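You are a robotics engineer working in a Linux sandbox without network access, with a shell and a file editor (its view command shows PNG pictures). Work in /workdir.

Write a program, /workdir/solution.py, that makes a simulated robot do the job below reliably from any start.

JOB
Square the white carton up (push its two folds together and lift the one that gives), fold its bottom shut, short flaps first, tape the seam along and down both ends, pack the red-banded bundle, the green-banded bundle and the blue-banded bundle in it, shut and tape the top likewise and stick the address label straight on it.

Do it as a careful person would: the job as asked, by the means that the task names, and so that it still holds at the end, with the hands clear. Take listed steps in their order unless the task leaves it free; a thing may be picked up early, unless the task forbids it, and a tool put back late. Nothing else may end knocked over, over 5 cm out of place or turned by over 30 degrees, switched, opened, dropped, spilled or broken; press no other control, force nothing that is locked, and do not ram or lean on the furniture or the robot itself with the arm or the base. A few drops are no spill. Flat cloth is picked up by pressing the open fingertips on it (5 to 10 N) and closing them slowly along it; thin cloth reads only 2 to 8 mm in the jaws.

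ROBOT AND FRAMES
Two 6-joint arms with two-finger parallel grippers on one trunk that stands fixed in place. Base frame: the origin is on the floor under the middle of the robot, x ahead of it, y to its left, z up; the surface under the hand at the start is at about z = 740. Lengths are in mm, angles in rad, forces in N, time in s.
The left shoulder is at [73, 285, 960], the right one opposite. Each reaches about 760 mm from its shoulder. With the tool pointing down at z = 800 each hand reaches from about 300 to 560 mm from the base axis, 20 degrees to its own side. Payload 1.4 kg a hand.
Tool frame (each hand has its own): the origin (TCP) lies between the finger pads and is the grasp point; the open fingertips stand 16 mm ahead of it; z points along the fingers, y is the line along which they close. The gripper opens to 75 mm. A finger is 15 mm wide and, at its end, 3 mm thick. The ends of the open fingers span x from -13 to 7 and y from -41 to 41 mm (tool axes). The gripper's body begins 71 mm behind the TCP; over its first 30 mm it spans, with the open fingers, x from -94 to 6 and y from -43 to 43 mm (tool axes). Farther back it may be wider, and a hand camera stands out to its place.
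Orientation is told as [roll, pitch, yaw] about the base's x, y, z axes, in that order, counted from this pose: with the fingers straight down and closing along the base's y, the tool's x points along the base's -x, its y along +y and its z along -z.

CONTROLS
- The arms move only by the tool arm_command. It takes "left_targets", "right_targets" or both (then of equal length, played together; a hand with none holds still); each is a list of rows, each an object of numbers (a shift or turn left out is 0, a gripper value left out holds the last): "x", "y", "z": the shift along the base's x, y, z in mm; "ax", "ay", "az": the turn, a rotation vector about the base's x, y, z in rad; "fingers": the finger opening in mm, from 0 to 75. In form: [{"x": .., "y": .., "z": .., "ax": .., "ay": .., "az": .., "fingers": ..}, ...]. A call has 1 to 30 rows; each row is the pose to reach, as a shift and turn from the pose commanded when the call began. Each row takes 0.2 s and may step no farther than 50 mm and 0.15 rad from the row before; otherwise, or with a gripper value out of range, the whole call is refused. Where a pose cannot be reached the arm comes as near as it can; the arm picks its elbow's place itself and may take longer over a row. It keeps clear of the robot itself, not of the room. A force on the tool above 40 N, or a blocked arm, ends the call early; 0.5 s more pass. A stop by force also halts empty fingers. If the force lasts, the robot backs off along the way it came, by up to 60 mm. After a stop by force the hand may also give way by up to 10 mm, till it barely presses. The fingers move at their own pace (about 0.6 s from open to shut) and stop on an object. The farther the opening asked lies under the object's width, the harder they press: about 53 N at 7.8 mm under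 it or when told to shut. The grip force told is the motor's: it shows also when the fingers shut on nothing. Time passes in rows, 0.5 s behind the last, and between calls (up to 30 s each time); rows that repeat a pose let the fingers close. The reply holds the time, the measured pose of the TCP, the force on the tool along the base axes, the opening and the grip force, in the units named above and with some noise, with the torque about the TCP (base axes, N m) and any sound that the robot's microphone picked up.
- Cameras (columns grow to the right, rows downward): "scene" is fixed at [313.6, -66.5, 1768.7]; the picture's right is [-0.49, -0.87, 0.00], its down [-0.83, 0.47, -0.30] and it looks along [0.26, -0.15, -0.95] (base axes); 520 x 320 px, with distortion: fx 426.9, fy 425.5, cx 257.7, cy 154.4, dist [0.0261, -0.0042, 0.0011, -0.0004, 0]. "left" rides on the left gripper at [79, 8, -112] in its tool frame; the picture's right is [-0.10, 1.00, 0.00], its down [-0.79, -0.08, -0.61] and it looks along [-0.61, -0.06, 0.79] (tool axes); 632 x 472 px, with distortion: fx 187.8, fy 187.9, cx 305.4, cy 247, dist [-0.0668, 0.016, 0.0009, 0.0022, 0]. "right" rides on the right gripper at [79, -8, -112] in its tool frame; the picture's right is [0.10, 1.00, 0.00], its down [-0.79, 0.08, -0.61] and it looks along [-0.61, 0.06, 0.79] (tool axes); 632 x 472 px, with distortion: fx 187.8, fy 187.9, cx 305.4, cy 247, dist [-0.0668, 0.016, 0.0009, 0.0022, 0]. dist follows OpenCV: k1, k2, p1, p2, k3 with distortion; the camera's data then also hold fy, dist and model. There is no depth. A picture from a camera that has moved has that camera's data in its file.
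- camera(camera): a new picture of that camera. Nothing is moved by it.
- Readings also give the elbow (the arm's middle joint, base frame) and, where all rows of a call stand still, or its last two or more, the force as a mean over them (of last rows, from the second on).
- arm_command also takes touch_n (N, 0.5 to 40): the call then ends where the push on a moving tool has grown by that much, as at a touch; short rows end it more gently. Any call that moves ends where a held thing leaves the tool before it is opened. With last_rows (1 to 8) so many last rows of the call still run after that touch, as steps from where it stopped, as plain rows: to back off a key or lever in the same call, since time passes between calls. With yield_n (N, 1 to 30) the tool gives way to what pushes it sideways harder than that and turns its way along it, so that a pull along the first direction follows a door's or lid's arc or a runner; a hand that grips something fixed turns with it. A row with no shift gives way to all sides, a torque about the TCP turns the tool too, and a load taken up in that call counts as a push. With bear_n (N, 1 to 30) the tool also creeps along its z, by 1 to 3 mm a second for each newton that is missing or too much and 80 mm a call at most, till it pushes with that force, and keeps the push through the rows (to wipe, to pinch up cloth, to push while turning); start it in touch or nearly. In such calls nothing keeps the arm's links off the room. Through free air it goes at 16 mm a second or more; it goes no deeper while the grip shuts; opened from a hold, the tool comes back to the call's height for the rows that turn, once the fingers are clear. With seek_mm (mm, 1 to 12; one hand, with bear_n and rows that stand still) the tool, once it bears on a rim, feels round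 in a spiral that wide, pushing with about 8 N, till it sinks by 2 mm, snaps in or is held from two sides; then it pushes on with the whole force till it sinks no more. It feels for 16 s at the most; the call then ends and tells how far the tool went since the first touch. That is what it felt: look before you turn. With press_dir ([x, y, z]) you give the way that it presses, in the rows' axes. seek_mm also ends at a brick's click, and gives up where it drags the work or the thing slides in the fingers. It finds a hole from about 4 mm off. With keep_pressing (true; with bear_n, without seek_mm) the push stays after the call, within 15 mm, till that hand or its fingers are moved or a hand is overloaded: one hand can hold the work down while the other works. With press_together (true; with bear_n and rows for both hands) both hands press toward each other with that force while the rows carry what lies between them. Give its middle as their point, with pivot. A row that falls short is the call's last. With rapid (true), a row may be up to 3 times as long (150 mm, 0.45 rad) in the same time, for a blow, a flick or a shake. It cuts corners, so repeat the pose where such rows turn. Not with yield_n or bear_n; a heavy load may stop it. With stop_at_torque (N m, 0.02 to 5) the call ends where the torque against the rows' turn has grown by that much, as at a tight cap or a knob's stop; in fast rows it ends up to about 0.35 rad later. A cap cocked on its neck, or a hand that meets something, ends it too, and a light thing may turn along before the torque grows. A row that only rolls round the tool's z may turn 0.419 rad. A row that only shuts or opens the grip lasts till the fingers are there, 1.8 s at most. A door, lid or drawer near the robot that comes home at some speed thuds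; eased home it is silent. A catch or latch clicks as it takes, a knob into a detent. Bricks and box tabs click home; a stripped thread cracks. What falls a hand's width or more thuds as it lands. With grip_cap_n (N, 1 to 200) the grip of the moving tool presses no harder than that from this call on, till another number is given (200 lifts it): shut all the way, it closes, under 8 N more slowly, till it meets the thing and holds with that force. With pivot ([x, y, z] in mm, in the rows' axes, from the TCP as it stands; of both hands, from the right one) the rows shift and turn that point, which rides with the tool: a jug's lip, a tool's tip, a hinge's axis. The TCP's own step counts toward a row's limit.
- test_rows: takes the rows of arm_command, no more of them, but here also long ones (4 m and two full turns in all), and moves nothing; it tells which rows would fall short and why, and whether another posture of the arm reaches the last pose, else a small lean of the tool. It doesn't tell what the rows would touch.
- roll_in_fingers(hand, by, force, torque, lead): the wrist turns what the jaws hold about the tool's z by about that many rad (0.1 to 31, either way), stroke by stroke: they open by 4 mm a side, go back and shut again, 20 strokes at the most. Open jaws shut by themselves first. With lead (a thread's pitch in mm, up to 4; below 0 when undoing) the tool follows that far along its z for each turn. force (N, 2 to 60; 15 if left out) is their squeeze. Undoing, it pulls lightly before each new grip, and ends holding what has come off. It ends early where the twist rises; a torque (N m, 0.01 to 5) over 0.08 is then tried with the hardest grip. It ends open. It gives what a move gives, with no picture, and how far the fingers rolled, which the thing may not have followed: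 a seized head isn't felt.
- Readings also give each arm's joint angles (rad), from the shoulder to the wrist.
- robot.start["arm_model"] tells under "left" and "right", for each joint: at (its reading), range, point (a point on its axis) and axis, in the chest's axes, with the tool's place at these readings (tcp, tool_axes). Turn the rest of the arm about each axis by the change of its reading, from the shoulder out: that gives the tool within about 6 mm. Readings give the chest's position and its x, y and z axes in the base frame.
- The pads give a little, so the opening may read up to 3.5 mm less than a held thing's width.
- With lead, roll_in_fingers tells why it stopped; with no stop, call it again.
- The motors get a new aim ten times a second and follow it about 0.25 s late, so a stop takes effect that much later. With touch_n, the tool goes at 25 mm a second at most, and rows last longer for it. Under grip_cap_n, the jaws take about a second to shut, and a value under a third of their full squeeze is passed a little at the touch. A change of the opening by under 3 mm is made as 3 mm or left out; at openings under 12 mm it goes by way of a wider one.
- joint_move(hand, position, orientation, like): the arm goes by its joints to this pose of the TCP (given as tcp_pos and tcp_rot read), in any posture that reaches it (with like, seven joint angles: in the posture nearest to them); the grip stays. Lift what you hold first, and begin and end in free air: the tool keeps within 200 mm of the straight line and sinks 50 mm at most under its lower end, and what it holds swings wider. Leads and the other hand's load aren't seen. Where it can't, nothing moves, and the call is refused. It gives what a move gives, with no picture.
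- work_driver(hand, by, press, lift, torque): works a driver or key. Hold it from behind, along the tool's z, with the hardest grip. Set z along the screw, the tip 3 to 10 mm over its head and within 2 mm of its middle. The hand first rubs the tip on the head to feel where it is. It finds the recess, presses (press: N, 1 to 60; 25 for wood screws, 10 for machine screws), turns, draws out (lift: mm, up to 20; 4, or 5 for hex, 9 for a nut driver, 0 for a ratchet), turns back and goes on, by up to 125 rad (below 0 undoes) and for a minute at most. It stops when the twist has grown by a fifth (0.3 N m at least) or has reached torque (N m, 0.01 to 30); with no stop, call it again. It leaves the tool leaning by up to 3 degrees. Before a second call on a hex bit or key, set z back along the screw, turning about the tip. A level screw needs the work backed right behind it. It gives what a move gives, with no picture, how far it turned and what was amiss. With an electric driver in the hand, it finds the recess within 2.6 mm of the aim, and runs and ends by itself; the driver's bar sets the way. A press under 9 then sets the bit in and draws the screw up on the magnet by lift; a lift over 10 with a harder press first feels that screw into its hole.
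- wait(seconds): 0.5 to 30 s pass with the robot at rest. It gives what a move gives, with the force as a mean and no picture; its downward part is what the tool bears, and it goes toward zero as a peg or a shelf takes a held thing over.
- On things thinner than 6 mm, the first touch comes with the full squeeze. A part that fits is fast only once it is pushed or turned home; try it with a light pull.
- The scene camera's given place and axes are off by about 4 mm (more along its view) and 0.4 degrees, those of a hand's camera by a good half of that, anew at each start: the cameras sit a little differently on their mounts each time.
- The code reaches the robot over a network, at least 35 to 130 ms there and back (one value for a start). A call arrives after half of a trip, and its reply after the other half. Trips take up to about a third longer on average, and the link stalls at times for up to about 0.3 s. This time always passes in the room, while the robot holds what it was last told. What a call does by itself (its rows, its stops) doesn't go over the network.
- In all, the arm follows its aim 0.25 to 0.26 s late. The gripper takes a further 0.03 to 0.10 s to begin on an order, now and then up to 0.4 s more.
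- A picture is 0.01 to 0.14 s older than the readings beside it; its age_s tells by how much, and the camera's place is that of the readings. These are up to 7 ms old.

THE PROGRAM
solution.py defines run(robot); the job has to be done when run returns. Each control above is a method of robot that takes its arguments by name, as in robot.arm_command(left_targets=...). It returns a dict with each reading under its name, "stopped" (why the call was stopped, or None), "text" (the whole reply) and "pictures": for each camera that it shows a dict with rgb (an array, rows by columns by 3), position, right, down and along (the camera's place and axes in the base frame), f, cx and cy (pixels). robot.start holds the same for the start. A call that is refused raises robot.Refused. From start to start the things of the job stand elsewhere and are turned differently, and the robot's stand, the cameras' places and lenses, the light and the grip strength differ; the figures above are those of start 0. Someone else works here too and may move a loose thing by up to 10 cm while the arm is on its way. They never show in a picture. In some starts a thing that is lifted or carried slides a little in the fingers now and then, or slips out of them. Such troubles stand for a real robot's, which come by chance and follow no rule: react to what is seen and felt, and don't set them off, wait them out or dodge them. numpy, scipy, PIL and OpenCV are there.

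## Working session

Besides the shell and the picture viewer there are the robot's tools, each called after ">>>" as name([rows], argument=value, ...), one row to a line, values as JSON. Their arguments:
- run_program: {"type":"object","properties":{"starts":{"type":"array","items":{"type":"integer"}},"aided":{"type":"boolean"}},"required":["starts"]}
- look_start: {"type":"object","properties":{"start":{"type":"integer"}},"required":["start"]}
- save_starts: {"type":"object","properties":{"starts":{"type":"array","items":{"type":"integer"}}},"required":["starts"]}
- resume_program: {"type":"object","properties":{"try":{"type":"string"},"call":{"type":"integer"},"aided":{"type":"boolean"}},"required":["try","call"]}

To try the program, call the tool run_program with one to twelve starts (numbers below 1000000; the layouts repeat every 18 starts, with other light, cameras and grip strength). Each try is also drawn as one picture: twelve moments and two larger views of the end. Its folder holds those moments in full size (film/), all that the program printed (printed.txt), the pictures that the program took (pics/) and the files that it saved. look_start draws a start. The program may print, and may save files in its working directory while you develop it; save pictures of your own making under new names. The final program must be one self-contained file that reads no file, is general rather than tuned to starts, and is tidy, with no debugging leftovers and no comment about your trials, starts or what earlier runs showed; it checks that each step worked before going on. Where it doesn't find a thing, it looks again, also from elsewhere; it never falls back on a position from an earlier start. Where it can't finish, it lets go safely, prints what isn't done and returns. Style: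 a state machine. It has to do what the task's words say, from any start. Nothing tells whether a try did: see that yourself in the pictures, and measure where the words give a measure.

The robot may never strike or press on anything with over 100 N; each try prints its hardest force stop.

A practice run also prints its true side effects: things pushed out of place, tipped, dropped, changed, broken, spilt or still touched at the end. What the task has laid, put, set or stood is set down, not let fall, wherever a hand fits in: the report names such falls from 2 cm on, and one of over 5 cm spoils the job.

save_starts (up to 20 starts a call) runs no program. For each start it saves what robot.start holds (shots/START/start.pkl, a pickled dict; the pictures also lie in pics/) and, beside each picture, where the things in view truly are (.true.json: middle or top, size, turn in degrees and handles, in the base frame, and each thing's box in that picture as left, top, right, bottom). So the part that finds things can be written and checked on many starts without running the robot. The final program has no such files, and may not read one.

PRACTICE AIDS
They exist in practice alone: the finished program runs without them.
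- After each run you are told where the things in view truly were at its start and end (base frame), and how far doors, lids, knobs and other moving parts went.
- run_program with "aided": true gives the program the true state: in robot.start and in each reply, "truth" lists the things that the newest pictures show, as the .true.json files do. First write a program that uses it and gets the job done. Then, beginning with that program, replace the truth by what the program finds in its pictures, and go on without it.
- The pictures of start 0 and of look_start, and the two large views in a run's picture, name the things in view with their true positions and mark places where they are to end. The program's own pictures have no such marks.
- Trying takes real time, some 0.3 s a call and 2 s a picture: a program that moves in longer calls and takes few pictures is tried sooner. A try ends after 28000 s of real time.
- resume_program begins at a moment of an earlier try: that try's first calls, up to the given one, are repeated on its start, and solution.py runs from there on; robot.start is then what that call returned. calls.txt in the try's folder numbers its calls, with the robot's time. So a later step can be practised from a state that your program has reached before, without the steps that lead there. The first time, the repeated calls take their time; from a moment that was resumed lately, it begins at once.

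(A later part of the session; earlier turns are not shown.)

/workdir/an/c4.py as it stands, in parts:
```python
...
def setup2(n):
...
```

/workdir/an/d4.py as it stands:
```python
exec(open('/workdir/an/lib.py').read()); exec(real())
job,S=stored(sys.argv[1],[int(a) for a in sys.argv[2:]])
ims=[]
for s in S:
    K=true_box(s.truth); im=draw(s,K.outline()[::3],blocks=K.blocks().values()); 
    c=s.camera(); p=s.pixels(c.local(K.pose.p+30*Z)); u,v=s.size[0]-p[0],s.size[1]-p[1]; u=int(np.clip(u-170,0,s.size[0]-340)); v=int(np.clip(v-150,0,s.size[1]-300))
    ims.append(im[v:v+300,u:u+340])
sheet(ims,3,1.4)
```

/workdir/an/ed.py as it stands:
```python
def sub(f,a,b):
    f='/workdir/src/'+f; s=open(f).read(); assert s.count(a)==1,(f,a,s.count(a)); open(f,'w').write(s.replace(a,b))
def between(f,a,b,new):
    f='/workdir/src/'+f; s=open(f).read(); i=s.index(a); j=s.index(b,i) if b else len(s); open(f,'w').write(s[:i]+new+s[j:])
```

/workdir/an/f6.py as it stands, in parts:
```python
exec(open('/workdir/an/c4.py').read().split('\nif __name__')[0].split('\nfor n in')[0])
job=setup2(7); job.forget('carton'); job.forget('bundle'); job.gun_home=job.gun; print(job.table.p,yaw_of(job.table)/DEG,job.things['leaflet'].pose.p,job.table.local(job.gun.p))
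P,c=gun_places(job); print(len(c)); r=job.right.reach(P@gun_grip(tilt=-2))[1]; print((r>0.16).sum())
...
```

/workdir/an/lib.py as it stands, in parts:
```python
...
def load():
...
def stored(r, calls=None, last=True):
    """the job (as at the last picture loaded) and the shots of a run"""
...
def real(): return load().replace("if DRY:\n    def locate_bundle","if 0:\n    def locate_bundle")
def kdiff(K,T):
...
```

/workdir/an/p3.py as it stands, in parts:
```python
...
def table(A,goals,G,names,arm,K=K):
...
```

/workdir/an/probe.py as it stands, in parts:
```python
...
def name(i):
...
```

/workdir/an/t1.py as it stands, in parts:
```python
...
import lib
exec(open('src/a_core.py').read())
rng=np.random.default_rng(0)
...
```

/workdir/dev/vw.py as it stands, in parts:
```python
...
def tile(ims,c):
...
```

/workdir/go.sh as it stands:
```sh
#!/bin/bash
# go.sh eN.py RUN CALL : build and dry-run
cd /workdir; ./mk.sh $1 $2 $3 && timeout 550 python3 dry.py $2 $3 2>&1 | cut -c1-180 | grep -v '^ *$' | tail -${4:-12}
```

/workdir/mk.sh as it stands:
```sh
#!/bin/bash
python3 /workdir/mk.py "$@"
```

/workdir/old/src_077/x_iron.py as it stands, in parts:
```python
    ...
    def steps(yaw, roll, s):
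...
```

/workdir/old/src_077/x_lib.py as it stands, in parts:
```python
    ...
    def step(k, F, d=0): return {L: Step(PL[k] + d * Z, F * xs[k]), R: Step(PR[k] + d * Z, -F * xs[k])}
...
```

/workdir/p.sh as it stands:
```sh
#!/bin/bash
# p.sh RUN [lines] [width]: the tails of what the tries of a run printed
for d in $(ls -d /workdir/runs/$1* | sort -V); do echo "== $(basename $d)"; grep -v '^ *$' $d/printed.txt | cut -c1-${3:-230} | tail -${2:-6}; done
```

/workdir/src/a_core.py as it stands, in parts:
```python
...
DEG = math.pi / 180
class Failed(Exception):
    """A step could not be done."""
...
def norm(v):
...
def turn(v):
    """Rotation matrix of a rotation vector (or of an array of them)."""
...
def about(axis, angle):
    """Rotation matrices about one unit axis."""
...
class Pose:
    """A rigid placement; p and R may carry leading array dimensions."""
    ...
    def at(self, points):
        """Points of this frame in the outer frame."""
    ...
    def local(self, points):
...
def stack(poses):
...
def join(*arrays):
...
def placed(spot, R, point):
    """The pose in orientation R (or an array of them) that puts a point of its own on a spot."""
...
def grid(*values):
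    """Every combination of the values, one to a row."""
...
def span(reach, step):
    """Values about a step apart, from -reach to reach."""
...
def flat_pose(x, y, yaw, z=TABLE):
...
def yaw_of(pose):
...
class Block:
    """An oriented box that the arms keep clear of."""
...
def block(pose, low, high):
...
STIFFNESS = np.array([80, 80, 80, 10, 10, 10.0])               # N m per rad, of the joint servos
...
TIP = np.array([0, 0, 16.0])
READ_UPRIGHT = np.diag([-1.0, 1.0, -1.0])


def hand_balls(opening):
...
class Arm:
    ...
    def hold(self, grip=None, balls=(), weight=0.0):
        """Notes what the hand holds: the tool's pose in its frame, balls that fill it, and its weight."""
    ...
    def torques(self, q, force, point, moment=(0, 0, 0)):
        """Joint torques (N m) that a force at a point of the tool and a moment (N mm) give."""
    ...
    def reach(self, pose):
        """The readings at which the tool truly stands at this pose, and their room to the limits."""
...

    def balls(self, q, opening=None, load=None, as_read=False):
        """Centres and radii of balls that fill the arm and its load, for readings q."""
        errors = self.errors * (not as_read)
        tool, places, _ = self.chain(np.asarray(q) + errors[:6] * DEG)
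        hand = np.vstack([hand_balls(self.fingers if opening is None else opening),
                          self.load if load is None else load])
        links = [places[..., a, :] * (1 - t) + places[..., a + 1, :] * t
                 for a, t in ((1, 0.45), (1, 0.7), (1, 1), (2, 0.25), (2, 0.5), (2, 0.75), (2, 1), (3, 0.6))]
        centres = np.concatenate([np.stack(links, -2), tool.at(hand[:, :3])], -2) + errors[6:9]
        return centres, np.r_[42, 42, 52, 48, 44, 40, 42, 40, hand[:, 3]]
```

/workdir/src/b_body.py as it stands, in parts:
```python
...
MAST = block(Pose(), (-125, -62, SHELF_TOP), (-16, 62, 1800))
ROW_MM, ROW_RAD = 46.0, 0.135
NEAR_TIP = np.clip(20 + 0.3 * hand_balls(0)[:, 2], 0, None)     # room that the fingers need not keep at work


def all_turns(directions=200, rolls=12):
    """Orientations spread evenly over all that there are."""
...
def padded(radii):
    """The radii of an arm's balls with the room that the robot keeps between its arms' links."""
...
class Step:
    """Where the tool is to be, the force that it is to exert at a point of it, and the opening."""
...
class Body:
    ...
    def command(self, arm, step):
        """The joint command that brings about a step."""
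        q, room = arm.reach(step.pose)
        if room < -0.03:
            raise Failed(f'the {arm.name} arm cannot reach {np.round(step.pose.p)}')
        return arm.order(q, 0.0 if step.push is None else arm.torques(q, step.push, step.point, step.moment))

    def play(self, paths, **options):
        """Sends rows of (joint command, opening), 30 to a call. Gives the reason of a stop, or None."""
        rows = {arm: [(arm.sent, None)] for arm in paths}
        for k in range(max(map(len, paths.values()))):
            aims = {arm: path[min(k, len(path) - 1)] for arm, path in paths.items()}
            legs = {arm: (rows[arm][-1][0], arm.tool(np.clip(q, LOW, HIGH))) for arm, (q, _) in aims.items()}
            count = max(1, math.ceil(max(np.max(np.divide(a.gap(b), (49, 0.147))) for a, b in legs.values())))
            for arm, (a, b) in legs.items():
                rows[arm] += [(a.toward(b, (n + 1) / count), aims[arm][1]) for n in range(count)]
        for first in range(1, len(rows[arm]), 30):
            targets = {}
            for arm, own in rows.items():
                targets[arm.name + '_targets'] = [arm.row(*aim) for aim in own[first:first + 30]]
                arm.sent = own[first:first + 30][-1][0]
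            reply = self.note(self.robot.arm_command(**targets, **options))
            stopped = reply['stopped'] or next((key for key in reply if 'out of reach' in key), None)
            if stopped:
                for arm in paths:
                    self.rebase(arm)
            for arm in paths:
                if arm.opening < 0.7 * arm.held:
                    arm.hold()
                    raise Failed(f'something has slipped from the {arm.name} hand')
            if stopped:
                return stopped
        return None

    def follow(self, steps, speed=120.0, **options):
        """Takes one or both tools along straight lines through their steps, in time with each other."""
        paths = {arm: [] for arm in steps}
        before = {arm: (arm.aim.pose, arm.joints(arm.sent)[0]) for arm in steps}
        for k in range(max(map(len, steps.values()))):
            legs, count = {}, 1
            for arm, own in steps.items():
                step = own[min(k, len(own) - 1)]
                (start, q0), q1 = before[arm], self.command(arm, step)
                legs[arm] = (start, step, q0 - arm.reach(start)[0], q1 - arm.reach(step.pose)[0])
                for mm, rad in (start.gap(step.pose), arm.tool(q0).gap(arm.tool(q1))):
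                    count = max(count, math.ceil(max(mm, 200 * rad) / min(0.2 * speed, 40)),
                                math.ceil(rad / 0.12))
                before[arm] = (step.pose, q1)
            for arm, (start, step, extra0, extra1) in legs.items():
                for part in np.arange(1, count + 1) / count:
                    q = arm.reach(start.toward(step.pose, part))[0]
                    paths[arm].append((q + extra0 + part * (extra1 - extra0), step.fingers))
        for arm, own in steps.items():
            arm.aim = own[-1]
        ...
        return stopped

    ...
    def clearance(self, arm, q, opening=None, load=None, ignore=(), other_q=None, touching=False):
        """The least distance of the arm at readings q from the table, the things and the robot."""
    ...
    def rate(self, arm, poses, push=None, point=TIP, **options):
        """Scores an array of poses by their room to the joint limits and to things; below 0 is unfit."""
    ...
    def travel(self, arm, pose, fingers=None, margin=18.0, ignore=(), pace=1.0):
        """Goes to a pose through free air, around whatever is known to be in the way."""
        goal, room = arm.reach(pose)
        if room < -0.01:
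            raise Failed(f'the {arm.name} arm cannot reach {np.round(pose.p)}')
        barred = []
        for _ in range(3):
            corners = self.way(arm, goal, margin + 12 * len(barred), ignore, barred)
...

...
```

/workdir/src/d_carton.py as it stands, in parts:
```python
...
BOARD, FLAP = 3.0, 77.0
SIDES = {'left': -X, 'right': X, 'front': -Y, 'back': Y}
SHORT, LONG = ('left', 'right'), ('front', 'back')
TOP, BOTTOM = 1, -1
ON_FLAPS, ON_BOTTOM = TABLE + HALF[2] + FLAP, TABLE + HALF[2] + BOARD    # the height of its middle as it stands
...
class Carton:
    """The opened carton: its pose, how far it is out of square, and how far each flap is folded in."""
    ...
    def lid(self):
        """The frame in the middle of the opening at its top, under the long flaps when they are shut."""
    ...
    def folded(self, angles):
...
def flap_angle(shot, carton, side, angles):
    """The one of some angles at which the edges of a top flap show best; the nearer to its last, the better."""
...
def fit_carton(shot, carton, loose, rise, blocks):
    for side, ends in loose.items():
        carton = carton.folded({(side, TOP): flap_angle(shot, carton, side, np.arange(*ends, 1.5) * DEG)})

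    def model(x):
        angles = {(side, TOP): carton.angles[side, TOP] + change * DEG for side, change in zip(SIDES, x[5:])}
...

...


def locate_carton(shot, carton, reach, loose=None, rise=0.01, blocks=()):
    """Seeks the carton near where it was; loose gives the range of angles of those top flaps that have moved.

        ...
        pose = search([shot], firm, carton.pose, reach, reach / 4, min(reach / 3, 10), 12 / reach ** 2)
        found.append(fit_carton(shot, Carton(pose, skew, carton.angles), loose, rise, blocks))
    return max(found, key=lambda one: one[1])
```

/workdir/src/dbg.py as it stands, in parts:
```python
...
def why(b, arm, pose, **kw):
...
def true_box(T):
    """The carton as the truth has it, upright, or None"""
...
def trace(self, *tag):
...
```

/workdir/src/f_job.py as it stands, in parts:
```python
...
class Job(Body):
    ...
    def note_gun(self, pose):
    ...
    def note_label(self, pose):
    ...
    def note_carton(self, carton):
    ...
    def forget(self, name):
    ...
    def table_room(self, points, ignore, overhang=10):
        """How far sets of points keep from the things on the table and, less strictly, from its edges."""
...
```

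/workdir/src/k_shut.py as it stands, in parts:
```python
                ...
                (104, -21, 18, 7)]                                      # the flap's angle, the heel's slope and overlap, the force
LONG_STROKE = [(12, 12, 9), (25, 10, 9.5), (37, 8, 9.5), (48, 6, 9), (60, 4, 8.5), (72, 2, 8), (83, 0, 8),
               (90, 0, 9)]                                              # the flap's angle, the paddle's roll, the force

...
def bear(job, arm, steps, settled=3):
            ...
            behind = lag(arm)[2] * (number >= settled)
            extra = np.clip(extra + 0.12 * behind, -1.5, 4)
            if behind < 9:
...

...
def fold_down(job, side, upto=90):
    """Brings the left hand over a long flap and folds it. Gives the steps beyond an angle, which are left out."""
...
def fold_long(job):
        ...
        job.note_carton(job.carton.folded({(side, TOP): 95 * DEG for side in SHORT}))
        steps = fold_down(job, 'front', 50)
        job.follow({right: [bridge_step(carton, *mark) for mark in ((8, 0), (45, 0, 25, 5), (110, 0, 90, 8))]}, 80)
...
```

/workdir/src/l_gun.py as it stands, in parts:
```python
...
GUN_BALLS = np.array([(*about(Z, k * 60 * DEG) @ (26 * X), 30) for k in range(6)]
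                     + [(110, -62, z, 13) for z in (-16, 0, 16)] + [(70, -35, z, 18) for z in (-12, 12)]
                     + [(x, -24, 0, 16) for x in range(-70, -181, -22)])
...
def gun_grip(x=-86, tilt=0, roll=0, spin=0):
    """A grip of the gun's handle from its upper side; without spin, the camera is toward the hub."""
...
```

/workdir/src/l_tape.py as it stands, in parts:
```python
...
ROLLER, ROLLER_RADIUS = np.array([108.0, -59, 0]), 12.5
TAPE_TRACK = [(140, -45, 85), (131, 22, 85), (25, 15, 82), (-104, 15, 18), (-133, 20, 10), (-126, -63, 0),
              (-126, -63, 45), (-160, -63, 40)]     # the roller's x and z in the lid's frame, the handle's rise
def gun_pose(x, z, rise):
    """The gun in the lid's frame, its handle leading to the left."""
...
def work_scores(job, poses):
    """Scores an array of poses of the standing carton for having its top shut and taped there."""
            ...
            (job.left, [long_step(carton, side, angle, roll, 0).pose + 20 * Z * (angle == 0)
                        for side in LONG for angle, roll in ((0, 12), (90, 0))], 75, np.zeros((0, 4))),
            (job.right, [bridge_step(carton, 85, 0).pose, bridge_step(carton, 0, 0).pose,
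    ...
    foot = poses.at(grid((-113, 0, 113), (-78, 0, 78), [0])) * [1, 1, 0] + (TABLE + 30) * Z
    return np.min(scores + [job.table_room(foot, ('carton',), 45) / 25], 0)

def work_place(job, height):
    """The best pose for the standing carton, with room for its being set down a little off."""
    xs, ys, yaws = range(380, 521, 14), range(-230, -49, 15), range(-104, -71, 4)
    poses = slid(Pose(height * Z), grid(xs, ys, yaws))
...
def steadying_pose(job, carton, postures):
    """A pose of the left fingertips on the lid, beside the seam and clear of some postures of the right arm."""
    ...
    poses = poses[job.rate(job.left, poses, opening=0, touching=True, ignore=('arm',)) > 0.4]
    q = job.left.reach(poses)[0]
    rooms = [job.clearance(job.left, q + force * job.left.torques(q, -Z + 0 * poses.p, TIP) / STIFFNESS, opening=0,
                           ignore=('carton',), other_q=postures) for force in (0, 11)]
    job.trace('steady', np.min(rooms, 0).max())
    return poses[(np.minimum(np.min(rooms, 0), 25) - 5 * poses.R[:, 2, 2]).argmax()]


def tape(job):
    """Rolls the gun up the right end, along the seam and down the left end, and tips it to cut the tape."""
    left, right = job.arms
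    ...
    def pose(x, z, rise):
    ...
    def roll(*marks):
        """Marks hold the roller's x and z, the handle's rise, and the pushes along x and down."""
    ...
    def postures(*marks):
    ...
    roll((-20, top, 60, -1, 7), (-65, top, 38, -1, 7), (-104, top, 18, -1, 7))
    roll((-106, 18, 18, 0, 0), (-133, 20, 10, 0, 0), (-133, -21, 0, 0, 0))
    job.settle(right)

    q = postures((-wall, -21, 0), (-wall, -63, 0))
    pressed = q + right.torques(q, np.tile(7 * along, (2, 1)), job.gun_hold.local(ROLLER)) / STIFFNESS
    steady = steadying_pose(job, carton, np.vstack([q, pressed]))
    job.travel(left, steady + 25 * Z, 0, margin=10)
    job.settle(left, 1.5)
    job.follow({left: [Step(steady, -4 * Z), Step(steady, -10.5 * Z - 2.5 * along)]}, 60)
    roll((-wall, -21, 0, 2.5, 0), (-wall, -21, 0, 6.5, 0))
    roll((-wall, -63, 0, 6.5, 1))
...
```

```bash
cd /workdir && ./go.sh e2.py 088_start6 256 400 | grep -- 'steady\|hold'; grep -n "def gun_scores" -A4 src/l_gun.py
```

```text
   [313] hold 0.0 [-80.42 -24.    -3.98] [0. 0. 0.] | [ 392. -223.  866.] yaw -97  th 93 L54 R53 F-1 B-1 | l0,0,0 r0,0,0
   [316] hold 0.0 [-80.42 -24.    -3.98] [0. 0. 0.] | [ 392. -223.  866.] yaw -97  th 93 L54 R53 F-1 B-1 | l0,0,0 r0,0,0
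   [330] steady -28.682822443867444 | [ 392. -223.  866.] yaw -97  th 93 L54 R53 F-1 B-1 | l0,0,0 r0,0,0
19:def gun_scores(job, poses, grips):
20-    """Scores grips of the gun where it lies, and the way down to them."""
21-    options = dict(opening=50, touching=True, ignore=('arm', 'gun'))
22-    return np.minimum(*(job.rate(job.right, poses @ grips + height * Z, **options) for height in (0, 50)))
23-
```

```bash
cd /workdir && python3 - <<'E'
exec(open('an/ed.py').read())
sub('l_gun.py',"options = dict(opening=50, touching=True, ignore=('arm', 'gun'))","options = dict(opening=50, load=NO_LOAD, touching=True, ignore=('arm', 'gun'))")
sub('b_body.py',"ROW_MM, ROW_RAD = 46.0, 0.135\n","ROW_MM, ROW_RAD = 46.0, 0.135\nNO_LOAD = np.zeros((0, 4))\n")
s=open('src/l_tape.py').read().replace('np.zeros((0, 4))','NO_LOAD'); open('src/l_tape.py','w').write(s)
E
cat > an/f8.py <<'E'
exec(open('/workdir/an/c4.py').read().split('\nif __name__')[0].split('\nfor n in')[0])
job=setup2(1); job.things={}; L,R=job.arms; hold=gun_grip(-80,-3); R.opening=22; R.fingers=22; R.hold(hold,GUN_BALLS,4); wall=125.5
turns=all_turns(400,18); turns=turns[turns[:,2,2]<-0.3]
def best(K):
    job.note_carton(K); along=K.pose.R[:,0]
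    q,room=R.reach(stack([K.lid@gun_pose(-wall,z,0)@hold for z in (-21,-63)]))
    if room.min()<0: return '   --   '
    post=np.vstack([q,q+R.torques(q,np.tile(7*along,(2,1)),hold.local(ROLLER))/STIFFNESS])
    spots=grid((-30,-60,-90),(-52,52),[BOARD]); poses=join(*(placed(K.lid.at(s),turns,TIP) for s in spots)); idx=np.repeat(np.arange(len(spots)),len(turns))
    ok=(L.reach(poses+35*Z)[1]>0.02)&(L.reach(poses)[1]>0.05); poses,idx=poses[ok],idx[ok]
    ok=job.rate(L,poses,opening=0,touching=True,ignore=('arm',))>0.3; poses,idx=poses[ok],idx[ok]
    if not ok.any(): return '   ..   '
    q=L.reach(poses)[0]; r=np.min([job.clearance(L,q+f*L.torques(q,-Z+0*poses.p,TIP)/STIFFNESS,opening=0,touching=True,ignore=('carton',),other_q=post) for f in (0,11)],0)
    k=r.argmax(); return f'{r[k]:4.0f}/{idx[k]}  '
for h in (ON_FLAPS,ON_BOTTOM):
  for yaw in (-100,-90,-80):
    print(h,yaw,'x=380..500')
    for y in (-110,-150,-190,-230): print(y,''.join(best(Carton(Pose([x,y,h],about(Z,yaw*DEG)),0,{(s,e):1.57 for s in SIDES for e in ((TOP,) if h>850 else (TOP,BOTTOM))})) for x in (380,410,440,470,500)))
E
python3 an/f8.py
```

```text
867.5 -100 x=380..500
-110    --      --      --      --      --   
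-150   -2/0     2/0     9/0     --      --   
-190  -14/4   -13/4    -7/2    -5/2    -7/2  
-230  -30/2   -27/4   -22/4   -24/2   -31/0  
867.5 -90 x=380..500
-110   14/0    21/0    19/0    17/0     --   
-150   -2/1    -1/2    -0/4    -0/0     4/2  
-190   -8/0   -13/4   -13/2   -14/4   -12/2  
-230  -21/5   -26/5   -28/0   -27/0   -27/4  
867.5 -80 x=380..500
-110    8/2     9/0     9/0     9/2     8/2  
-150    7/2     5/2     3/0    -5/2    -7/0  
-190    5/5    -4/5    -6/5   -17/0   -18/2  
-230    3/5    -2/5   -15/5   -22/0   -26/2  
793.5 -100 x=380..500
-110    --      --      --      --      --   
-150    7/1     7/0     --      --      --   
-190  -15/3   -14/4   -12/4    -3/4     --   
-230  -29/0   -28/0   -26/4   -24/4   -19/2  
793.5 -90 x=380..500
-110   27/0    21/2    24/2     --      --   
-150   10/1     2/0     1/2     5/0     4/0  
-190   -7/0   -12/2   -17/0   -12/0   -13/4  
-230  -18/5   -26/5   -30/2   -30/4   -29/0  
793.5 -80 x=380..500
-110   32/1    21/0    21/0    14/0    11/2  
-150   19/1     8/3    -0/0     0/0    -5/4  
-190   18/5    -1/5    -7/5   -14/2   -18/2  
-230    --      --    -14/5   -28/0   -28/0  
```

```bash
cd /workdir && cat > an/f9.py <<'E'
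exec(open('/workdir/an/f8.py').read().split('for h in (ON_FLAPS')[0].replace("k=r.argmax(); return","k=r.argmax(); globals().update(locals()); return"))
for x,y,yaw in ((440,-190,-90),(440,-150,-90),(410,-230,-85)):
    print(best(Carton(Pose([x,y,ON_FLAPS],about(Z,yaw*DEG)),0,{(s,TOP):1.57 for s in SIDES})), poses[k].R[:,2],poses[k].R[:,0])
    for f in (0,11):
        a,ra=L.balls(q[k]+f*L.torques(q[k],-Z,TIP)/STIFFNESS,0)
        for n,p in enumerate(post):
            b,rb=R.balls(p); d=norm(a[:,None]-b)-padded(ra)[:,None]-padded(rb); i,j=np.unravel_index(d.argmin(),d.shape); print('  ',f,n,round(d.min()),i,j,np.round(a[i]),np.round(b[j]),ra[i],rb[j])
E
python3 an/f9.py; grep -rn "SHORT [0-9]" runs/0[5-8]*/printed.txt | cut -c1-200 | tail -8
```

```text
 -13/2   [ 0.42 -0.12 -0.9 ] [-0.69 -0.68 -0.24]
   0 0 8 4 3 [ 250.   45. 1162.] [ 184.  -36. 1057.] 44.0 48.0
   0 1 19 4 2 [ 250.   45. 1162.] [ 170.  -66. 1072.] 44.0 52.0
   0 2 6 26 60 [ 383.  -47. 1021.] [434.   1. 977.] 19.0 30.0
   0 3 16 5 2 [ 288.   -6. 1163.] [ 178.  -69. 1070.] 40.0 52.0
   11 0 -12 4 3 [ 258.   34. 1134.] [ 184.  -36. 1057.] 44.0 48.0
   11 1 1 4 3 [ 258.   34. 1134.] [ 189.  -26. 1027.] 44.0 48.0
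   11 2 -13 50 59 [387. -51. 980.] [432. -14. 955.] 19.0 30.0
   11 3 -1 22 60 [389. -37. 952.] [434.   0. 933.] 14.0 30.0
  -0/4   [ 0.47  0.14 -0.87] [-0.68 -0.58 -0.46]
   0 0 21 4 3 [ 248.   52. 1169.] [ 184.  -14. 1037.] 44.0 48.0
   0 1 11 58 2 [ 264. -119. 1001.] [ 167.  -52. 1044.] 24.0 52.0
   0 2 7 29 67 [392. -58. 926.] [404. -57. 899.] 2.0 13.0
   0 3 3 58 2 [ 264. -119. 1001.] [ 176.  -55. 1042.] 24.0 52.0
   11 0 1 4 3 [ 255.   42. 1145.] [ 184.  -14. 1037.] 44.0 48.0
   11 1 13 58 2 [ 250. -109.  967.] [ 167.  -52. 1044.] 24.0 52.0
   11 2 -3 22 59 [389.  -6. 978.] [433.  27. 955.] 14.0 30.0
   11 3 5 58 2 [ 250. -109.  967.] [ 176.  -55. 1042.] 24.0 52.0
 -17/5   [-0.31 -0.79 -0.53] [-0.17 -0.5   0.85]
   0 0 -3 28 59 [463. -40. 966.] [392. -23. 956.] 19.0 30.0
   0 1 2 27 60 [468. -24. 938.] [391. -10. 937.] 19.0 30.0
   0 2 3 28 60 [463. -40. 966.] [384. -40. 977.] 19.0 30.0
   0 3 7 27 61 [468. -24. 938.] [385. -15. 932.] 19.0 30.0
   11 0 -17 5 61 [ 452.   69. 1016.] [389.  16. 979.] 40.0 30.0
   11 1 -10 28 59 [457. -33. 903.] [392. -23. 914.] 19.0 30.0
   11 2 -6 3 47 [ 345.  132. 1038.] [308. 129. 947.] 48.0 19.0
   11 3 -2 28 63 [457. -33. 903.] [384. -18. 887.] 19.0 30.0
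runs/081_start6/printed.txt:56:SHORT 148 right row 2 (row 2: the arm would meet the robot's body; short by 8.0 mm and 0.0 rad)
runs/081_start9/printed.txt:10:SHORT 78 left  row 2 (row 2: the arm would meet the robot's body; short by 4.0 mm and 0.0 rad)
runs/081_start9/printed.txt:15:SHORT 95 right row 2 (row 2: the arm would meet the robot's body; short by 6.0 mm and 0.0 rad)
runs/083_start12/printed.txt:5:SHORT 95 right row 19 (row 19: the arm would meet the robot's body; short by 16.0 mm and 0.14 rad)
runs/083_start12/printed.txt:6:SHORT 97 right row 3 (row 3: the arm would meet the robot's body; short by 12.0 mm and 0.087 rad)
runs/083_start12/printed.txt:7:SHORT 99 right row 19 (row 19: the arm would meet the robot's body; short by 11.0 mm and 0.105 rad)
runs/083_start12/printed.txt:10:SHORT 101 right row 3 (row 3: the arm would meet the robot's body; short by 7.0 mm and 0.035 rad)
runs/087_start6/printed.txt:2:SHORT 205 right row 16 (row 16: the arm would meet the other arm; short by 8.0 mm and 0.157 rad)
```

```bash
cd /workdir && python3 - <<'E'
exec(open('an/ed.py').read())
f='l_tape.py'
sub(f,"    return np.min(scores + [job.table_room(foot, ('carton',), 45) / 25], 0)","    crossing = (poses.p[:, 1] + 200) / 65       # farther to the right, the forearms meet as the left end is taped\n    return np.min(scores + [job.table_room(foot, ('carton',), 45) / 25, crossing], 0)")
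sub(f,"range(-230, -49, 15)","range(-200, -59, 12)")
sub(f,"(-133, 20, 10), (-126, -63, 0),","(-133, 20, 10), (-126, -21, -10), (-126, -63, 0),\n             ")
sub(f,"(-133, -21, 0, 0, 0))","(-133, -21, -10, 0, 0))")
sub(f,"postures((-wall, -21, 0), (-wall, -63, 0))","postures((-wall, -21, -10), (-wall, -63, 0))")
sub(f,"roll((-wall, -21, 0, 2.5, 0), (-wall, -21, 0, 6.5, 0))","roll((-wall, -21, -10, 2.5, 0), (-wall, -21, -10, 6.5, 0))")
sub(f,"""    pressed = q + right.torques(q, np.tile(7 * along, (2, 1)), job.gun_hold.local(ROLLER)) / STIFFNESS
    steady = steadying_pose(job, carton, np.vstack([q, pressed]))
""","""    steady = steadying_pose(job, carton, q)
""")
sub(f,"    q = postures((-wall, -21, -10), (-wall, -63, 0))\n    steady = steadying_pose(job, carton, q)\n","    steady = steadying_pose(job, carton, postures((-wall, -21, -10), (-wall, -63, 0)))\n")
between(f,"    q = job.left.reach(poses)[0]\n","def tape(","""    q = job.left.reach(poses)[0]
    options = dict(opening=0, touching=True, ignore=('carton',), other_q=postures)
    room = np.minimum(*(job.clearance(job.left, q + force * job.left.torques(q, -Z, TIP) / STIFFNESS, **options)
                        for force in (0, 6)))
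    job.trace('steady', room.max())
    return poses[(np.minimum(room, 20) - 5 * poses.R[:, 2, 2]).argmax()]


""")
E
cat >> an/c4.py <<'E'

KN=pickle.load(open('/workdir/an/known.pkl','rb'))
def setup3(n):
    job=setup2(n); k=KN.get(n,{})
    if 'tgun' in k: job.note_gun(Pose(*k['tgun']))
    if 'label' in k: job.note_label(Pose(*k['label']))
    if 'table' in k: job.table=Pose(*k['table']); job.things['wall']=block(job.table,(-200,-2000,-800),(0,2000,2000))
    if 'leaflet' in k: job.things['leaflet']=Block(Pose(*k['leaflet'][:2]),2*k['leaflet'][2])
    job.forget('carton'); job.forget('bundle'); return job
E
grep -n "^for\|__name__" an/c4.py; cat > an/g1.py <<'E'
exec(open('/workdir/an/c4.py').read())
for n in range(18):
    job=setup3(n); out=f'{n} L{np.round(job.label.p[:2])} '
    for h in (ON_FLAPS,ON_BOTTOM):
        W=work_place(job,h); out+=f' | {np.round(W.p[:2])} {yaw_of(W)/DEG:.0f} {work_scores(job,stack([W]))[0]:.2f}'
    print(out)
E
python3 an/g1.py
```

```text
0 L[ 748. -199.]  | [ 464. -164.] -84 0.55 | [ 492. -152.] -80 0.72
1 L[761. -78.]  | [ 478. -128.] -84 1.00 | [ 492. -140.] -84 0.72
2 L[649. -46.]  | [ 450. -140.] -84 0.92 | [ 492. -152.] -80 0.72
3 L[ 632. -172.]  | [ 464. -140.] -80 0.92 | [ 478. -164.] -84 0.55
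4 L[ 689. -204.]  | [ 464. -140.] -80 0.92 | [ 492. -164.] -80 0.55
5 L[679.  99.]  | [ 436. -128.] -88 1.00 | [ 436. -152.] -92 0.72
6 L[ 587. -111.]  | [ 436. -164.] -84 0.55 | [ 436. -200.] -88 0.00
7 L[ 709. -129.]  | [ 464. -116.] -84 1.00 | [ 492. -140.] -84 0.72
8 L[ 654. -165.]  | [ 436. -164.] -84 0.55 | [ 478. -164.] -80 0.47
9 L[724. -83.]  | [ 464. -116.] -84 1.00 | [ 492. -140.] -84 0.72
10 L[ 645. -217.]  | [ 464. -128.] -84 1.00 | [ 464. -152.] -88 0.72
11 L[ 725. -115.]  | [ 464. -116.] -84 1.00 | [ 492. -140.] -84 0.72
12 L[ 732. -192.]  | [ 450. -140.] -84 0.92 | [ 492. -152.] -80 0.72
13 L[ 667. -176.]  | [ 464. -140.] -80 0.92 | [ 492. -164.] -80 0.55
14 L[ 590. -110.]  | [ 422. -152.] -88 0.74 | [ 422. -164.] -92 0.55
15 L[ 626. -145.]  | [ 464. -140.] -80 0.92 | [ 464. -164.] -84 0.55
16 L[ 680. -128.]  | [ 464. -140.] -80 0.92 | [ 492. -164.] -80 0.55
17 L[ 767. -178.]  | [ 464. -164.] -84 0.55 | [ 492. -152.] -80 0.72
```

```bash
cd /workdir && cat > an/g2.py <<'E'
exec(open('/workdir/an/c4.py').read())
job=setup3(6); _r=job.rate; print(job.table.p, yaw_of(job.table)/DEG, job.label.p, yaw_of(job.label)/DEG)
def rate(arm,poses,**k):
    s=_r(arm,poses,**k); print('   ',arm.name,np.round(s[0],1))
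    if s.min()<0.3: why(job,arm,poses[0,int(s[0].argmin())],opening=k['opening'],load=k['load'])
    return s
job.rate=rate
for x,y,a in ((422,-164,-92),(422,-150,-86),(450,-170,-86)):
    print(x,y,a); print(work_scores(job,stack([flat_pose(x,y,a*DEG,ON_BOTTOM)])))
E
python3 an/g2.py
```

```text
[487.49 201.34 740.  ] -135.76791186966847 [ 586.54 -111.22  815.  ] -135.18771933900877
422 -164 -92
    right [ 0.9  1.   1.   1.  -0.5 -0.7 -0.7  1.   1. ]
why right {'room': 0.33, 'wall': -14, 'base': 21} [ 1.17  1.46  1.1  -0.96  2.73 -1.72]
    left [1. 1. 1. 1.]
    right [1. 1. 1.]
    right [1.  0.7 1.  0.7 1.  1. ]
[-0.72]
422 -150 -86
    right [ 1.   1.   1.   1.   0.5 -0.4 -0.4  1.   1. ]
why right {'room': 0.43, 'base': -7} [ 1.23  1.4   1.25 -1.08  2.68 -1.57]
    left [1. 1. 1. 1.]
    right [1. 1. 1.]
    right [1.  0.7 1.  0.7 1.  1. ]
[-0.37]
450 -170 -86
    right [1.  1.  1.  1.  0.2 0.1 0.1 1.  1. ]
why right {'room': 0.33, 'wall': 1, 'base': 14} [ 1.17  1.38  1.3  -1.09  2.62 -1.73]
    left [1. 1. 1. 1.]
    right [1. 1. 1.]
    right [1.  0.7 1.  0.6 1.  1. ]
[0.07]
```

```bash
cd /workdir && python3 - <<'E'
exec(open('an/ed.py').read())
sub('l_tape.py',"(poses.p[:, 1] + 200) / 65 ","(poses.p[:, 1] + 235) / 100")
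sub('l_tape.py',"range(-200, -59, 12)","range(-224, -83, 12)")
E
./go.sh e2.py 088_start6 251 400 | grep -- '->\|:\|rror\|steady' | tail -12
```

```text
[251] -> line_up t=464 real=0
[268] -> line_up t=464 real=2
[273] -> fold_short t=464 real=3
[273] -> fold_long t=464 real=3
  at: fold_long:job.follow({right: [bridge_step(carton, *mark) for < follow:(start, q0), q1 = before[arm], self.command(arm, s
fold_long: the right arm cannot reach [ 479. -200. 1047.]
[289] -> fold_long t=464 real=4
  at: fold_long:job.follow({right: [bridge_step(carton, *mark) for < follow:(start, q0), q1 = before[arm], self.command(arm, s
fold_long: the right arm cannot reach [ 479. -200. 1047.]
     [{'name': 'address label', 'centre': [590.0, -110.0, 815.0], 'size': [76.0, 114.0, 0.0], 'yaw': -135.0, 'tilt': 0, 'foot_top_z': [814.0, 816.0]}]
```

```bash
cd /workdir && python3 - <<'E'
exec(open('an/ed.py').read())
f='a_core.py'
sub(f,"READ_UPRIGHT = np.diag([-1.0, 1.0, -1.0])\n","""READ_UPRIGHT = np.diag([-1.0, 1.0, -1.0])
TILTS = turn(sorted((tilt for tilt in grid(*[span(18, 3) * DEG] * 3) if norm(tilt) < 20 * DEG), key=norm))
""")
sub(f,"    def balls(self, q, opening=None","""    def attainable(self, pose, point=TIP):
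        \"\"\"A pose, tilted about a point of the tool as little as it takes to be within reach.\"\"\"
        if self.reach(pose)[1] > -0.015:
            return pose
        poses = placed(pose.at(point), TILTS @ pose.R, point)
        fit = self.reach(poses)[1] > 0
        if not fit.any():
            raise Failed(f'the {self.name} arm cannot reach {np.round(pose.p)}')
        return poses[fit.argmax()]

    def balls(self, q, opening=None""")
f='b_body.py'
sub(f,"""        q, room = arm.reach(step.pose)
        if room < -0.03:
            raise Failed(f'the {arm.name} arm cannot reach {np.round(step.pose.p)}')
""","""        q = arm.reach(step.pose)[0]
""")
sub(f,"""        paths = {arm: [] for arm in steps}
""","""        steps = {arm: [Step(arm.attainable(step.pose, step.point), step.push, step.fingers, step.point) for step in own]
                 for arm, own in steps.items()}
        paths = {arm: [] for arm in steps}
""")
sub(f,"""        goal, room = arm.reach(pose)
        if room < -0.01:
            raise Failed(f'the {arm.name} arm cannot reach {np.round(pose.p)}')
        barred = []
""","""        pose, barred = arm.attainable(pose), []
        goal = arm.reach(pose)[0]
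""")
E
grep -n "moment" src/*.py | cut -c1-170
```

```text
src/a_core.py:268:    def torques(self, q, force, point, moment=(0, 0, 0)):
src/a_core.py:269:        """Joint torques (N m) that a force at a point of the tool and a moment (N mm) give."""
src/a_core.py:272:        return (ways * (np.cross(levers, np.asarray(force)[..., None, :]) + moment)).sum(-1) / 1000
src/b_body.py:34:    def __init__(self, pose, push=None, fingers=None, point=TIP, moment=(0, 0, 0)):
src/b_body.py:35:        self.pose, self.push, self.fingers, self.point, self.moment = pose, push, fingers, point, moment
src/b_body.py:78:        return arm.order(q, 0.0 if step.push is None else arm.torques(q, step.push, step.point, step.moment))
```

```bash
cd /workdir && python3 - <<'E'
exec(open('an/ed.py').read())
f='a_core.py'
sub(f,"def torques(self, q, force, point, moment=(0, 0, 0)):","def torques(self, q, force, point):")
sub(f,"that a force at a point of the tool and a moment (N mm) give.","that a force at a point of the tool gives.")
sub(f,"(ways * (np.cross(levers, np.asarray(force)[..., None, :]) + moment))","(ways * np.cross(levers, np.asarray(force)[..., None, :]))")
f='b_body.py'
sub(f,"point=TIP, moment=(0, 0, 0)):","point=TIP):")
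sub(f,"self.point, self.moment = pose, push, fingers, point, moment","self.point = pose, push, fingers, point")
sub(f,"step.point, step.moment))","step.point))")
E
./go.sh e2.py 088_start6 251 400 | grep -- '->\|:\|rror\|steady' | tail -12
```

```text
[251] -> line_up t=464 real=0
[268] -> line_up t=464 real=2
[273] -> fold_short t=464 real=3
[273] -> fold_long t=464 real=3
[320] -> take_gun t=464 real=4
[330] -> tape t=464 real=4
   [347] steady 18.64482560701785 | [ 392. -223.  866.] yaw -97  th 93 L54 R53 F-1 B-1 | l0,0,0 r0,0,0
[356] -> put_gun_down t=464 real=5
[365] -> check_tape t=464 real=6
     [{'name': 'address label', 'centre': [590.0, -110.0, 815.0], 'size': [76.0, 114.0, 0.0], 'yaw': -135.0, 'tilt': 0, 'foot_top_z': [814.0, 816.0]}]
```

>>> resume_program(try="088_start6", call=251, aided=true)

```text
start 6: the program ran to its end; ended at 635 s after 111 calls; force stops 0; side effects: bundle red is still touched; bundle green is still touched; bundle blue is still touched; order carton back bottom is still touched; order carton front bottom is still touched; picture: runs/089_start6/film.png
truly, at the start (base frame, mm): red-banded bundle middle [506.0, -210.0, 757.0], turned -76.0 degrees; white carton inside top [280.0, -216.0, 818.0], turned -135.0 degrees; green-banded bundle middle [407.0, -18.0, 757.0], turned 102.0 degrees; blue-banded bundle middle [508.0, 81.0, 757.0], turned -119.0 degrees; address label middle [590.0, -110.0, 815.0], turned -135.0 degrees; white carton front top flap middle [374.0, -310.0, 742.0], turned to 0.0 degrees (shut 90.0, open 0.0); white carton back top flap middle [268.0, -416.0, 751.0], turned to 0.0 degrees (shut 90.0, open 0.0); white carton left top flap middle [396.0, -283.0, 748.0], turned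 to 0.0 degrees (shut 90.0, open 0.0); white carton back wall middle [205.0, -354.0, 751.0], turned to 178.0 degrees (shut 90.0, open 0.0); white carton left wall middle [336.0, -223.0, 748.0], turned to 2.0 degrees (shut 90.0, open 0.0); carton leaflet middle [505.0, -547.0, 873.0], turned -135.0 degrees; white carton left bottom flap middle [276.0, -163.0, 748.0], turned to 0.0 degrees (shut 90.0, open 0.0); white carton front bottom flap middle [248.0, -185.0, 742.0], turned to 0.0 degrees (shut 90.0, open 0.0); white carton back bottom flap middle [142.0, -291.0, 751.0], turned to 0.0 degrees (shut 90.0, open 0.0); red tape gun middle [30.0, -548.0, 769.0], turned -35.0 degrees; label feeder middle [609.0, -128.0, 777.0], turned -135.0 degrees
truly, at the end (base frame, mm): white carton middle [539.0, -186.0, 866.0], turned 99.0 degrees; red-banded bundle middle [77.0, -105.0, 873.0], turned -15.0 degrees; white carton inside top [463.0, -198.0, 911.0], turned 99.0 degrees; green-banded bundle middle [76.0, -10.0, 873.0], turned 165.0 degrees; blue-banded bundle middle [80.0, 84.0, 873.0], turned -15.0 degrees; address label middle [591.0, -110.0, 815.0], turned -135.0 degrees; white carton back bottom flap middle [424.0, -199.0, 918.0], turned to 89.2 degrees (shut 90.0, open 0.0); white carton right bottom flap middle [450.0, -123.0, 913.0], turned to 89.7 degrees (shut 90.0, open 0.0); white carton front bottom flap middle [502.0, -192.0, 917.0], turned to 90.0 degrees (shut 90.0, open 0.0); white carton back wall middle [387.0, -205.0, 866.0], turned to 92.0 degrees (shut 90.0, open 0.0); white carton left bottom flap middle [476.0, -268.0, 913.0], turned to 89.7 degrees (shut 90.0, open 0.0); white carton right wall middle [445.0, -85.0, 866.0], turned to 88.0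 degrees (shut 90.0, open 0.0); white carton left wall middle [480.0, -306.0, 866.0], turned to 88.0 degrees (shut 90.0, open 0.0); white carton back top flap middle [387.0, -205.0, 778.0], turned to 0.3 degrees (shut 90.0, open 0.0); white carton front top flap middle [537.0, -186.0, 778.0], turned to 2.9 degrees (shut 90.0, open 0.0); white carton left top flap middle [480.0, -306.0, 782.0], turned to 0.0 degrees (shut 90.0, open 0.0)
truly, parts that move: white carton front top flap turns from 90 (shut) to 0 (open) degrees: 0 at the start, 0 to 3.3 on the way, 2.9 at the end; white carton back top flap turns from 90 (shut) to 0 (open) degrees: 0 at the start, -1.2 to 1.3 on the way, 0.3 at the end; white carton left top flap turns from 90 (shut) to 0 (open) degrees: 0 at the start, 0 to 0 on the way, 0 at the end; white carton back wall turns from 90 (shut) to 0 (open) degrees: 178 at the start, 90.9 to 178 on the way, 92 at the end; white carton left wall turns from 90 (shut) to 0 (open) degrees: 2 at the start, 2 to 89 on the way, 88 at the end; white carton left bottom flap turns from 90 (shut) to 0 (open) degrees: 0 at the start, -0.5 to 99.1 on the way, 89.7 at the end; white carton front bottom flap turns from 90 (shut) to 0 (open) degrees: 0 at the start, -2.2 to 90.3 on the way, 90 at the end; white carton back bottom flap turns from 90 (shut) to 0 (open) degrees: 0 at the start, -7 to 90.3 on the way, 89.2 at the end
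```

```bash
cd /workdir && ./p.sh 089 150 150 | cut -c1-130 | sed 's/   */ /g; s/  / /g'
```

```text
== 089_start6
[251] -> line_up t=464 real=94
 locate_carton 253r (2 -3 1 y-0.2 s0 -0 -2 -0 1) 0.55
 locate_carton 256r (3 -1 1 y-0.1 s-0 1 -3 -0 2) 0.57
 locate_carton 259l (4 -3 -4 y1.8 s-2 -1 -1 1 0) 0.57
 [264] at the flap | [ 392. -223. 866.] yaw -97 th 93 L54 R53 F-1 B-1 | l0,-2,1 r-1,-0,-1
 [266] lifted | [ 399. -225. 888.] yaw -95 [-0. 0.07 1. ] th 94 L54 R53 F-1 B-2 | l1,0,-2 r-1,-0,-1
 [268] carried | [ 438. -174. 894.] yaw -84 [-0.01 0.06 1. ] th 94 L54 R53 F-1 B-2 | l-0,0,-2 r-1,0,-1
 [270] down | [ 440. -174. 870.] yaw -83 [-0.01 0.06 1. ] th 94 L54 R53 F-1 B-2 | l-1,1,3 r-1,0,-1
 [272] let go | [ 443. -173. 866.] yaw -83 th 94 L54 R53 F-1 B-1 | l2,2,1 r-1,0,-1
[272] -> line_up t=501 real=131
 locate_carton 275r (2 -0 1 y0.1 s0 0 -2 0 1) 0.66
 locate_carton 278r (-1 -3 1 y0.1 s1 1 -4 1 4) 0.69
[278] -> fold_short t=0 real=148
[278] -> fold_long t=0 real=148
 locate_carton 280r (4 0 -1 y0.3 s-0 -1 -3 -0 1) 0.64
 [283] 0 0.0 | [ 443. -173. 866.] yaw -83 th 94 L54 R53 F-1 B-1 | l1,2,0 r0,-1,-1
 [284] 1 0.0 | [ 445. -184. 866.] yaw -82 th 93 L64 R67 F-1 B-2 | l1,2,0 r0,-0,-7
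 [285] 2 0.0 | [ 444. -192. 866.] yaw -81 th 92 L84 R84 F-1 B-2 | l1,2,0 r-0,-3,-16
 [286] 3 0.0 | [ 444. -192. 866.] yaw -81 th 92 L99 R88 F-1 B-1 | l1,2,0 r-2,-3,-8
 locate_carton 288r (2 -2 2 y0.6 s-1 -4 7 -0 1) 0.58
 [293] 0 0.0 | [ 445. -192. 866.] yaw -81 th 92 L99 R88 F0 B-1 | l-3,-2,-7 r-1,-2,-8
 [294] 1 0.0 | [ 445. -192. 866.] yaw -81 th 92 L99 R88 F0 B-1 | l-5,0,-7 r-1,-2,-8
 [295] 2 0.0 | [ 445. -192. 866.] yaw -81 th 92 L99 R88 F11 B-1 | l-5,-3,-6 r-1,-2,-8
 [296] 3 0.0 | [ 446. -192. 866.] yaw -81 th 92 L99 R88 F24 B-1 | l-4,-2,-6 r-1,-0,-8
 [297] 4 -0.7 | [ 446. -192. 866.] yaw -81 th 92 L100 R88 F40 B-1 | l-4,1,-10 r-1,-0,-9
 [298] 5 -1.5 | [ 448. -193. 866.] yaw -81 th 91 L101 R89 F42 B-1 b3 | l1,-6,-0 r-0,1,-9
 [300] 0 0.0 | [ 460. -196. 866.] yaw -81 th 91 L86 R82 F27 B-1 | l9,-7,25 r-2,0,-3
STOP 301 stopped in row 3 (left hand): the arm was blocked (hand on something outside); the commanded pose is now the measured one
 at: fold_long:bear(job, left, steps, 0) < bear:job.follow({arm: [Step(step.pose, step.push - extr
fold_long: a move was cut short: stopped in row 3 (left hand): the arm was blocked (hand on something outside); the commanded pose
[301] -> fold_long t=550 real=185
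 locate_carton 303r (2 2 0 y0.1 s-2 8 16 -25 0) 0.52
 [307] 0 0.0 | [ 462. -195. 866.] yaw -81 th 92 L87 R79 F23 B-1 | l0,0,-0 r-0,2,-2
 [308] 1 0.0 | [ 462. -195. 866.] yaw -81 th 92 L87 R81 F23 B-2 | l0,0,-0 r3,-1,-17
 [309] 2 0.0 | [ 462. -195. 866.] yaw -81 th 92 L88 R95 F23 B-2 | l0,0,-0 r3,-1,-19
 [310] 3 0.0 | [ 462. -195. 866.] yaw -81 th 92 L94 R99 F22 B-1 | l0,0,-0 r5,-1,-8
 locate_carton 312r (4 -0 0 y0.9 s-1 1 -3 -22 0) 0.42
 [317] 0 0.0 | [ 462. -195. 866.] yaw -81 th 92 L94 R99 F20 B-1 | l-3,-0,-13 r4,-1,-7
 [318] 1 0.0 | [ 462. -195. 866.] yaw -81 th 92 L94 R99 F22 B-1 | l-3,3,-16 r4,-1,-7
 [319] 2 0.0 | [ 462. -195. 866.] yaw -81 th 92 L94 R99 F36 B-1 | l-3,-0,-23 r4,-1,-8
 [320] 3 0.0 | [ 462. -195. 866.] yaw -81 th 92 L94 R99 F50 B-1 | l-3,-3,-29 r4,-1,-8
 [321] 4 -1.5 | [ 462. -195. 866.] yaw -81 th 92 L94 R99 F62 B-1 | l-4,-8,-33 r4,-1,-7
 [322] 5 -1.5 | [ 462. -195. 866.] yaw -81 th 92 L94 R99 F65 B-1 | l-4,-10,-26 r4,-0,-8
 [324] 0 0.0 | [ 462. -194. 866.] yaw -81 th 93 L90 R89 F85 B-2 | l-7,-11,-36 r-2,1,-6
 [325] 1 -1.5 | [ 462. -194. 866.] yaw -81 th 93 L90 R90 F89 B-2 | l-7,-8,-28 r-2,1,-6
 [326] 2 -1.5 | [ 462. -194. 866.] yaw -81 th 92 L90 R90 F90 B-2 | l-5,-6,-15 r-2,1,-6
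 [327] 3 -1.5 | [ 462. -195. 866.] yaw -81 th 92 L90 R90 F90 B-1 | l-2,-5,-5 r-2,1,-6
 locate_carton 329r (0 0 -2 y0.1 s0 0 1 -0 -0) 0.62
 [334] 0 0.0 | [ 462. -195. 866.] yaw -81 th 92 L90 R90 F90 B-1 | l-2,-5,-6 r5,-1,-5
 [335] 1 0.0 | [ 462. -195. 866.] yaw -81 th 92 L90 R90 F90 B-1 | l-2,-4,-6 r6,-2,-5
 locate_carton 338l (-2 1 -1 y0.9 s1 0 -1 0 1) 0.39
 [343] 0 0.0 | [ 462. -195. 866.] yaw -81 th 92 L90 R90 F90 B-1 | l-1,-4,-4 r5,-2,-4
 [344] 1 0.0 | [ 462. -195. 866.] yaw -81 th 92 L90 R90 F90 B-1 | l-0,-4,-4 r5,-2,-4
 [345] 2 0.0 | [ 462. -195. 866.] yaw -81 th 92 L90 R90 F90 B5 | l-0,3,-2 r5,-2,-4
 [346] 3 0.0 | [ 462. -195. 866.] yaw -81 th 92 L90 R90 F90 B13 | l-1,9,2 r5,-2,-4
 [347] 4 0.2 | [ 462. -195. 866.] yaw -81 th 92 L90 R90 F90 B26 | l-1,7,4 r5,-1,-4
 [348] 5 0.7 | [ 462. -195. 866.] yaw -81 th 92 L90 R90 F90 B61 | l-2,-13,-16 r5,-2,-4
 [349] 6 -1.3 | [ 462. -195. 866.] yaw -81 th 92 L90 R90 F90 B78 | l-3,-12,-25 r5,-2,-4
 [350] 7 -1.5 | [ 462. -195. 866.] yaw -81 th 92 L90 R90 F90 B83 | l-2,-7,-18 r5,-2,-4
 [351] 8 -1.5 | [ 462. -195. 866.] yaw -81 th 92 L90 R90 F90 B86 | l-2,-3,-8 r5,-2,-4
 [352] 9 -1.5 | [ 462. -195. 866.] yaw -81 th 92 L90 R90 F90 B88 | l-2,-3,-1 r5,-1,-5
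 locate_carton 356r (-2 -3 2 y0.1 s-1 1 -1 4 -6) 0.69
 locate_carton 359r (-1 4 2 y-2.8 s2 1 -0 2 -39) 0.46
 locate_carton 362r (-3 -3 2 y-1.1 s3 0 -0 -4 -35) 0.48
 [362] shut | [ 463. -196. 866.] yaw -81 th 92 L90 R90 F89 B90 | l-1,-2,-2 r-1,0,-2
 at: fold_long:raise Failed('the long flaps are not held shut')
fold_long: the long flaps are not held shut
 [{'name': 'address label', 'centre': [591.0, -110.0, 815.0], 'size': [76.0, 114.0, 0.0], 'yaw': -135.0, 'tilt': 0, 'foot_top_
end 362
```

```bash
cd /workdir && python3 - <<'E'
exec(open('an/ed.py').read())
f='d_carton.py'
sub(f,"""    for side, ends in loose.items():
        carton = carton.folded({(side, TOP): flap_angle(shot, carton, side, np.arange(*ends, 1.5) * DEG)})

    def model(x):""","""    def model(x):""")
sub(f,"""        found.append(fit_carton(shot, Carton(pose, skew, carton.angles), loose, rise, blocks))
""","""        guess = Carton(pose, skew, carton.angles)
        found.append(fit_carton(shot, guess, loose, rise, blocks))
        for side, ends in loose.items():
            guess = guess.folded({(side, TOP): flap_angle(shot, guess, side, np.arange(*ends, 1.5) * DEG)})
            if abs(guess.angles[side, TOP] - carton.angles[side, TOP]) > 3 * DEG:
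                found.append(fit_carton(shot, guess, loose, rise, blocks))
""")
f='k_shut.py'
sub(f,"""[(12, 12, 9), (25, 10, 9.5), (37, 8, 9.5), (48, 6, 9), (60, 4, 8.5), (72, 2, 8), (83, 0, 8),
               (90, 0, 9)]      ""","""[(12, 12, 9.5), (25, 10, 10.5), (37, 8, 11), (48, 6, 10.5), (60, 4, 10.5), (72, 2, 9.5), (83, 0, 9),
               (90, 0, 10)]     """)
sub(f,"fold_down(job, 'front', 50)","fold_down(job, 'front', 62)")
sub(f,"np.clip(extra + 0.12 * behind, -1.5, 4)","np.clip(extra + 0.12 * behind, -1, 3.5)")
E
cat > an/f2.py <<'E'
exec(open('/workdir/an/lib.py').read()); exec(real())
import time
for c in map(int,sys.argv[2:]):
    job,S=stored(sys.argv[1],[c]); s=S[0]; K=true_box(s.truth); t=time.time()
    job.carton=job.carton.folded({(side, TOP): 90 * DEG for side in SIDES})
    others=[thing for name, thing in job.things.items() if not name.startswith(('carton', 'wall'))]
    F,p=locate_carton(s,job.carton,45,{side: (30, 93) for side in LONG},0.01,others); print(c,'prior',kdiff(job.carton,K),'found',kdiff(F,K),round(p,2),round(time.time()-t,1))
E
python3 an/f2.py 089_start6 356 359 362; python3 an/d4.py 089_start6 288 338 356 359 362; ./go.sh e2.py 089_start6 278 400 | grep -- '->\|:\|rror\|steady' | tail -12
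```

```text
356 prior (-2 2 2 y1.0 s1 0 0 1 0) found (-2 -3 2 y-0.1 s-0 0 1 3 -6) 0.72 0.5
359 prior (-2 -3 2 y0.1 s-1 0 0 1 0) found (-1 4 2 y-2.9 s1 0 1 0 -2) 0.56 0.6
362 prior (-1 4 2 y-2.9 s2 0 0 1 0) found (-4 -3 2 y-2.0 s2 0 -0 -8 -6) 0.63 0.8
[278] -> fold_long t=517 real=0
[325] -> take_gun t=517 real=1
[335] -> tape t=517 real=2
   [352] steady 19.923719808982582 | [ 443. -173.  866.] yaw -83  th 94 L54 R53 F-1 B-1 | l0,0,0 r0,0,0
[361] -> put_gun_down t=517 real=2
[369] -> check_tape t=517 real=3
     [{'name': 'address label', 'centre': [590.0, -110.0, 815.0], 'size': [76.0, 114.0, 0.0], 'yaw': -135.0, 'tilt': 0, 'foot_top_z': [814.0, 816.0]}, {'name': 'red tape gun', 'cen
```

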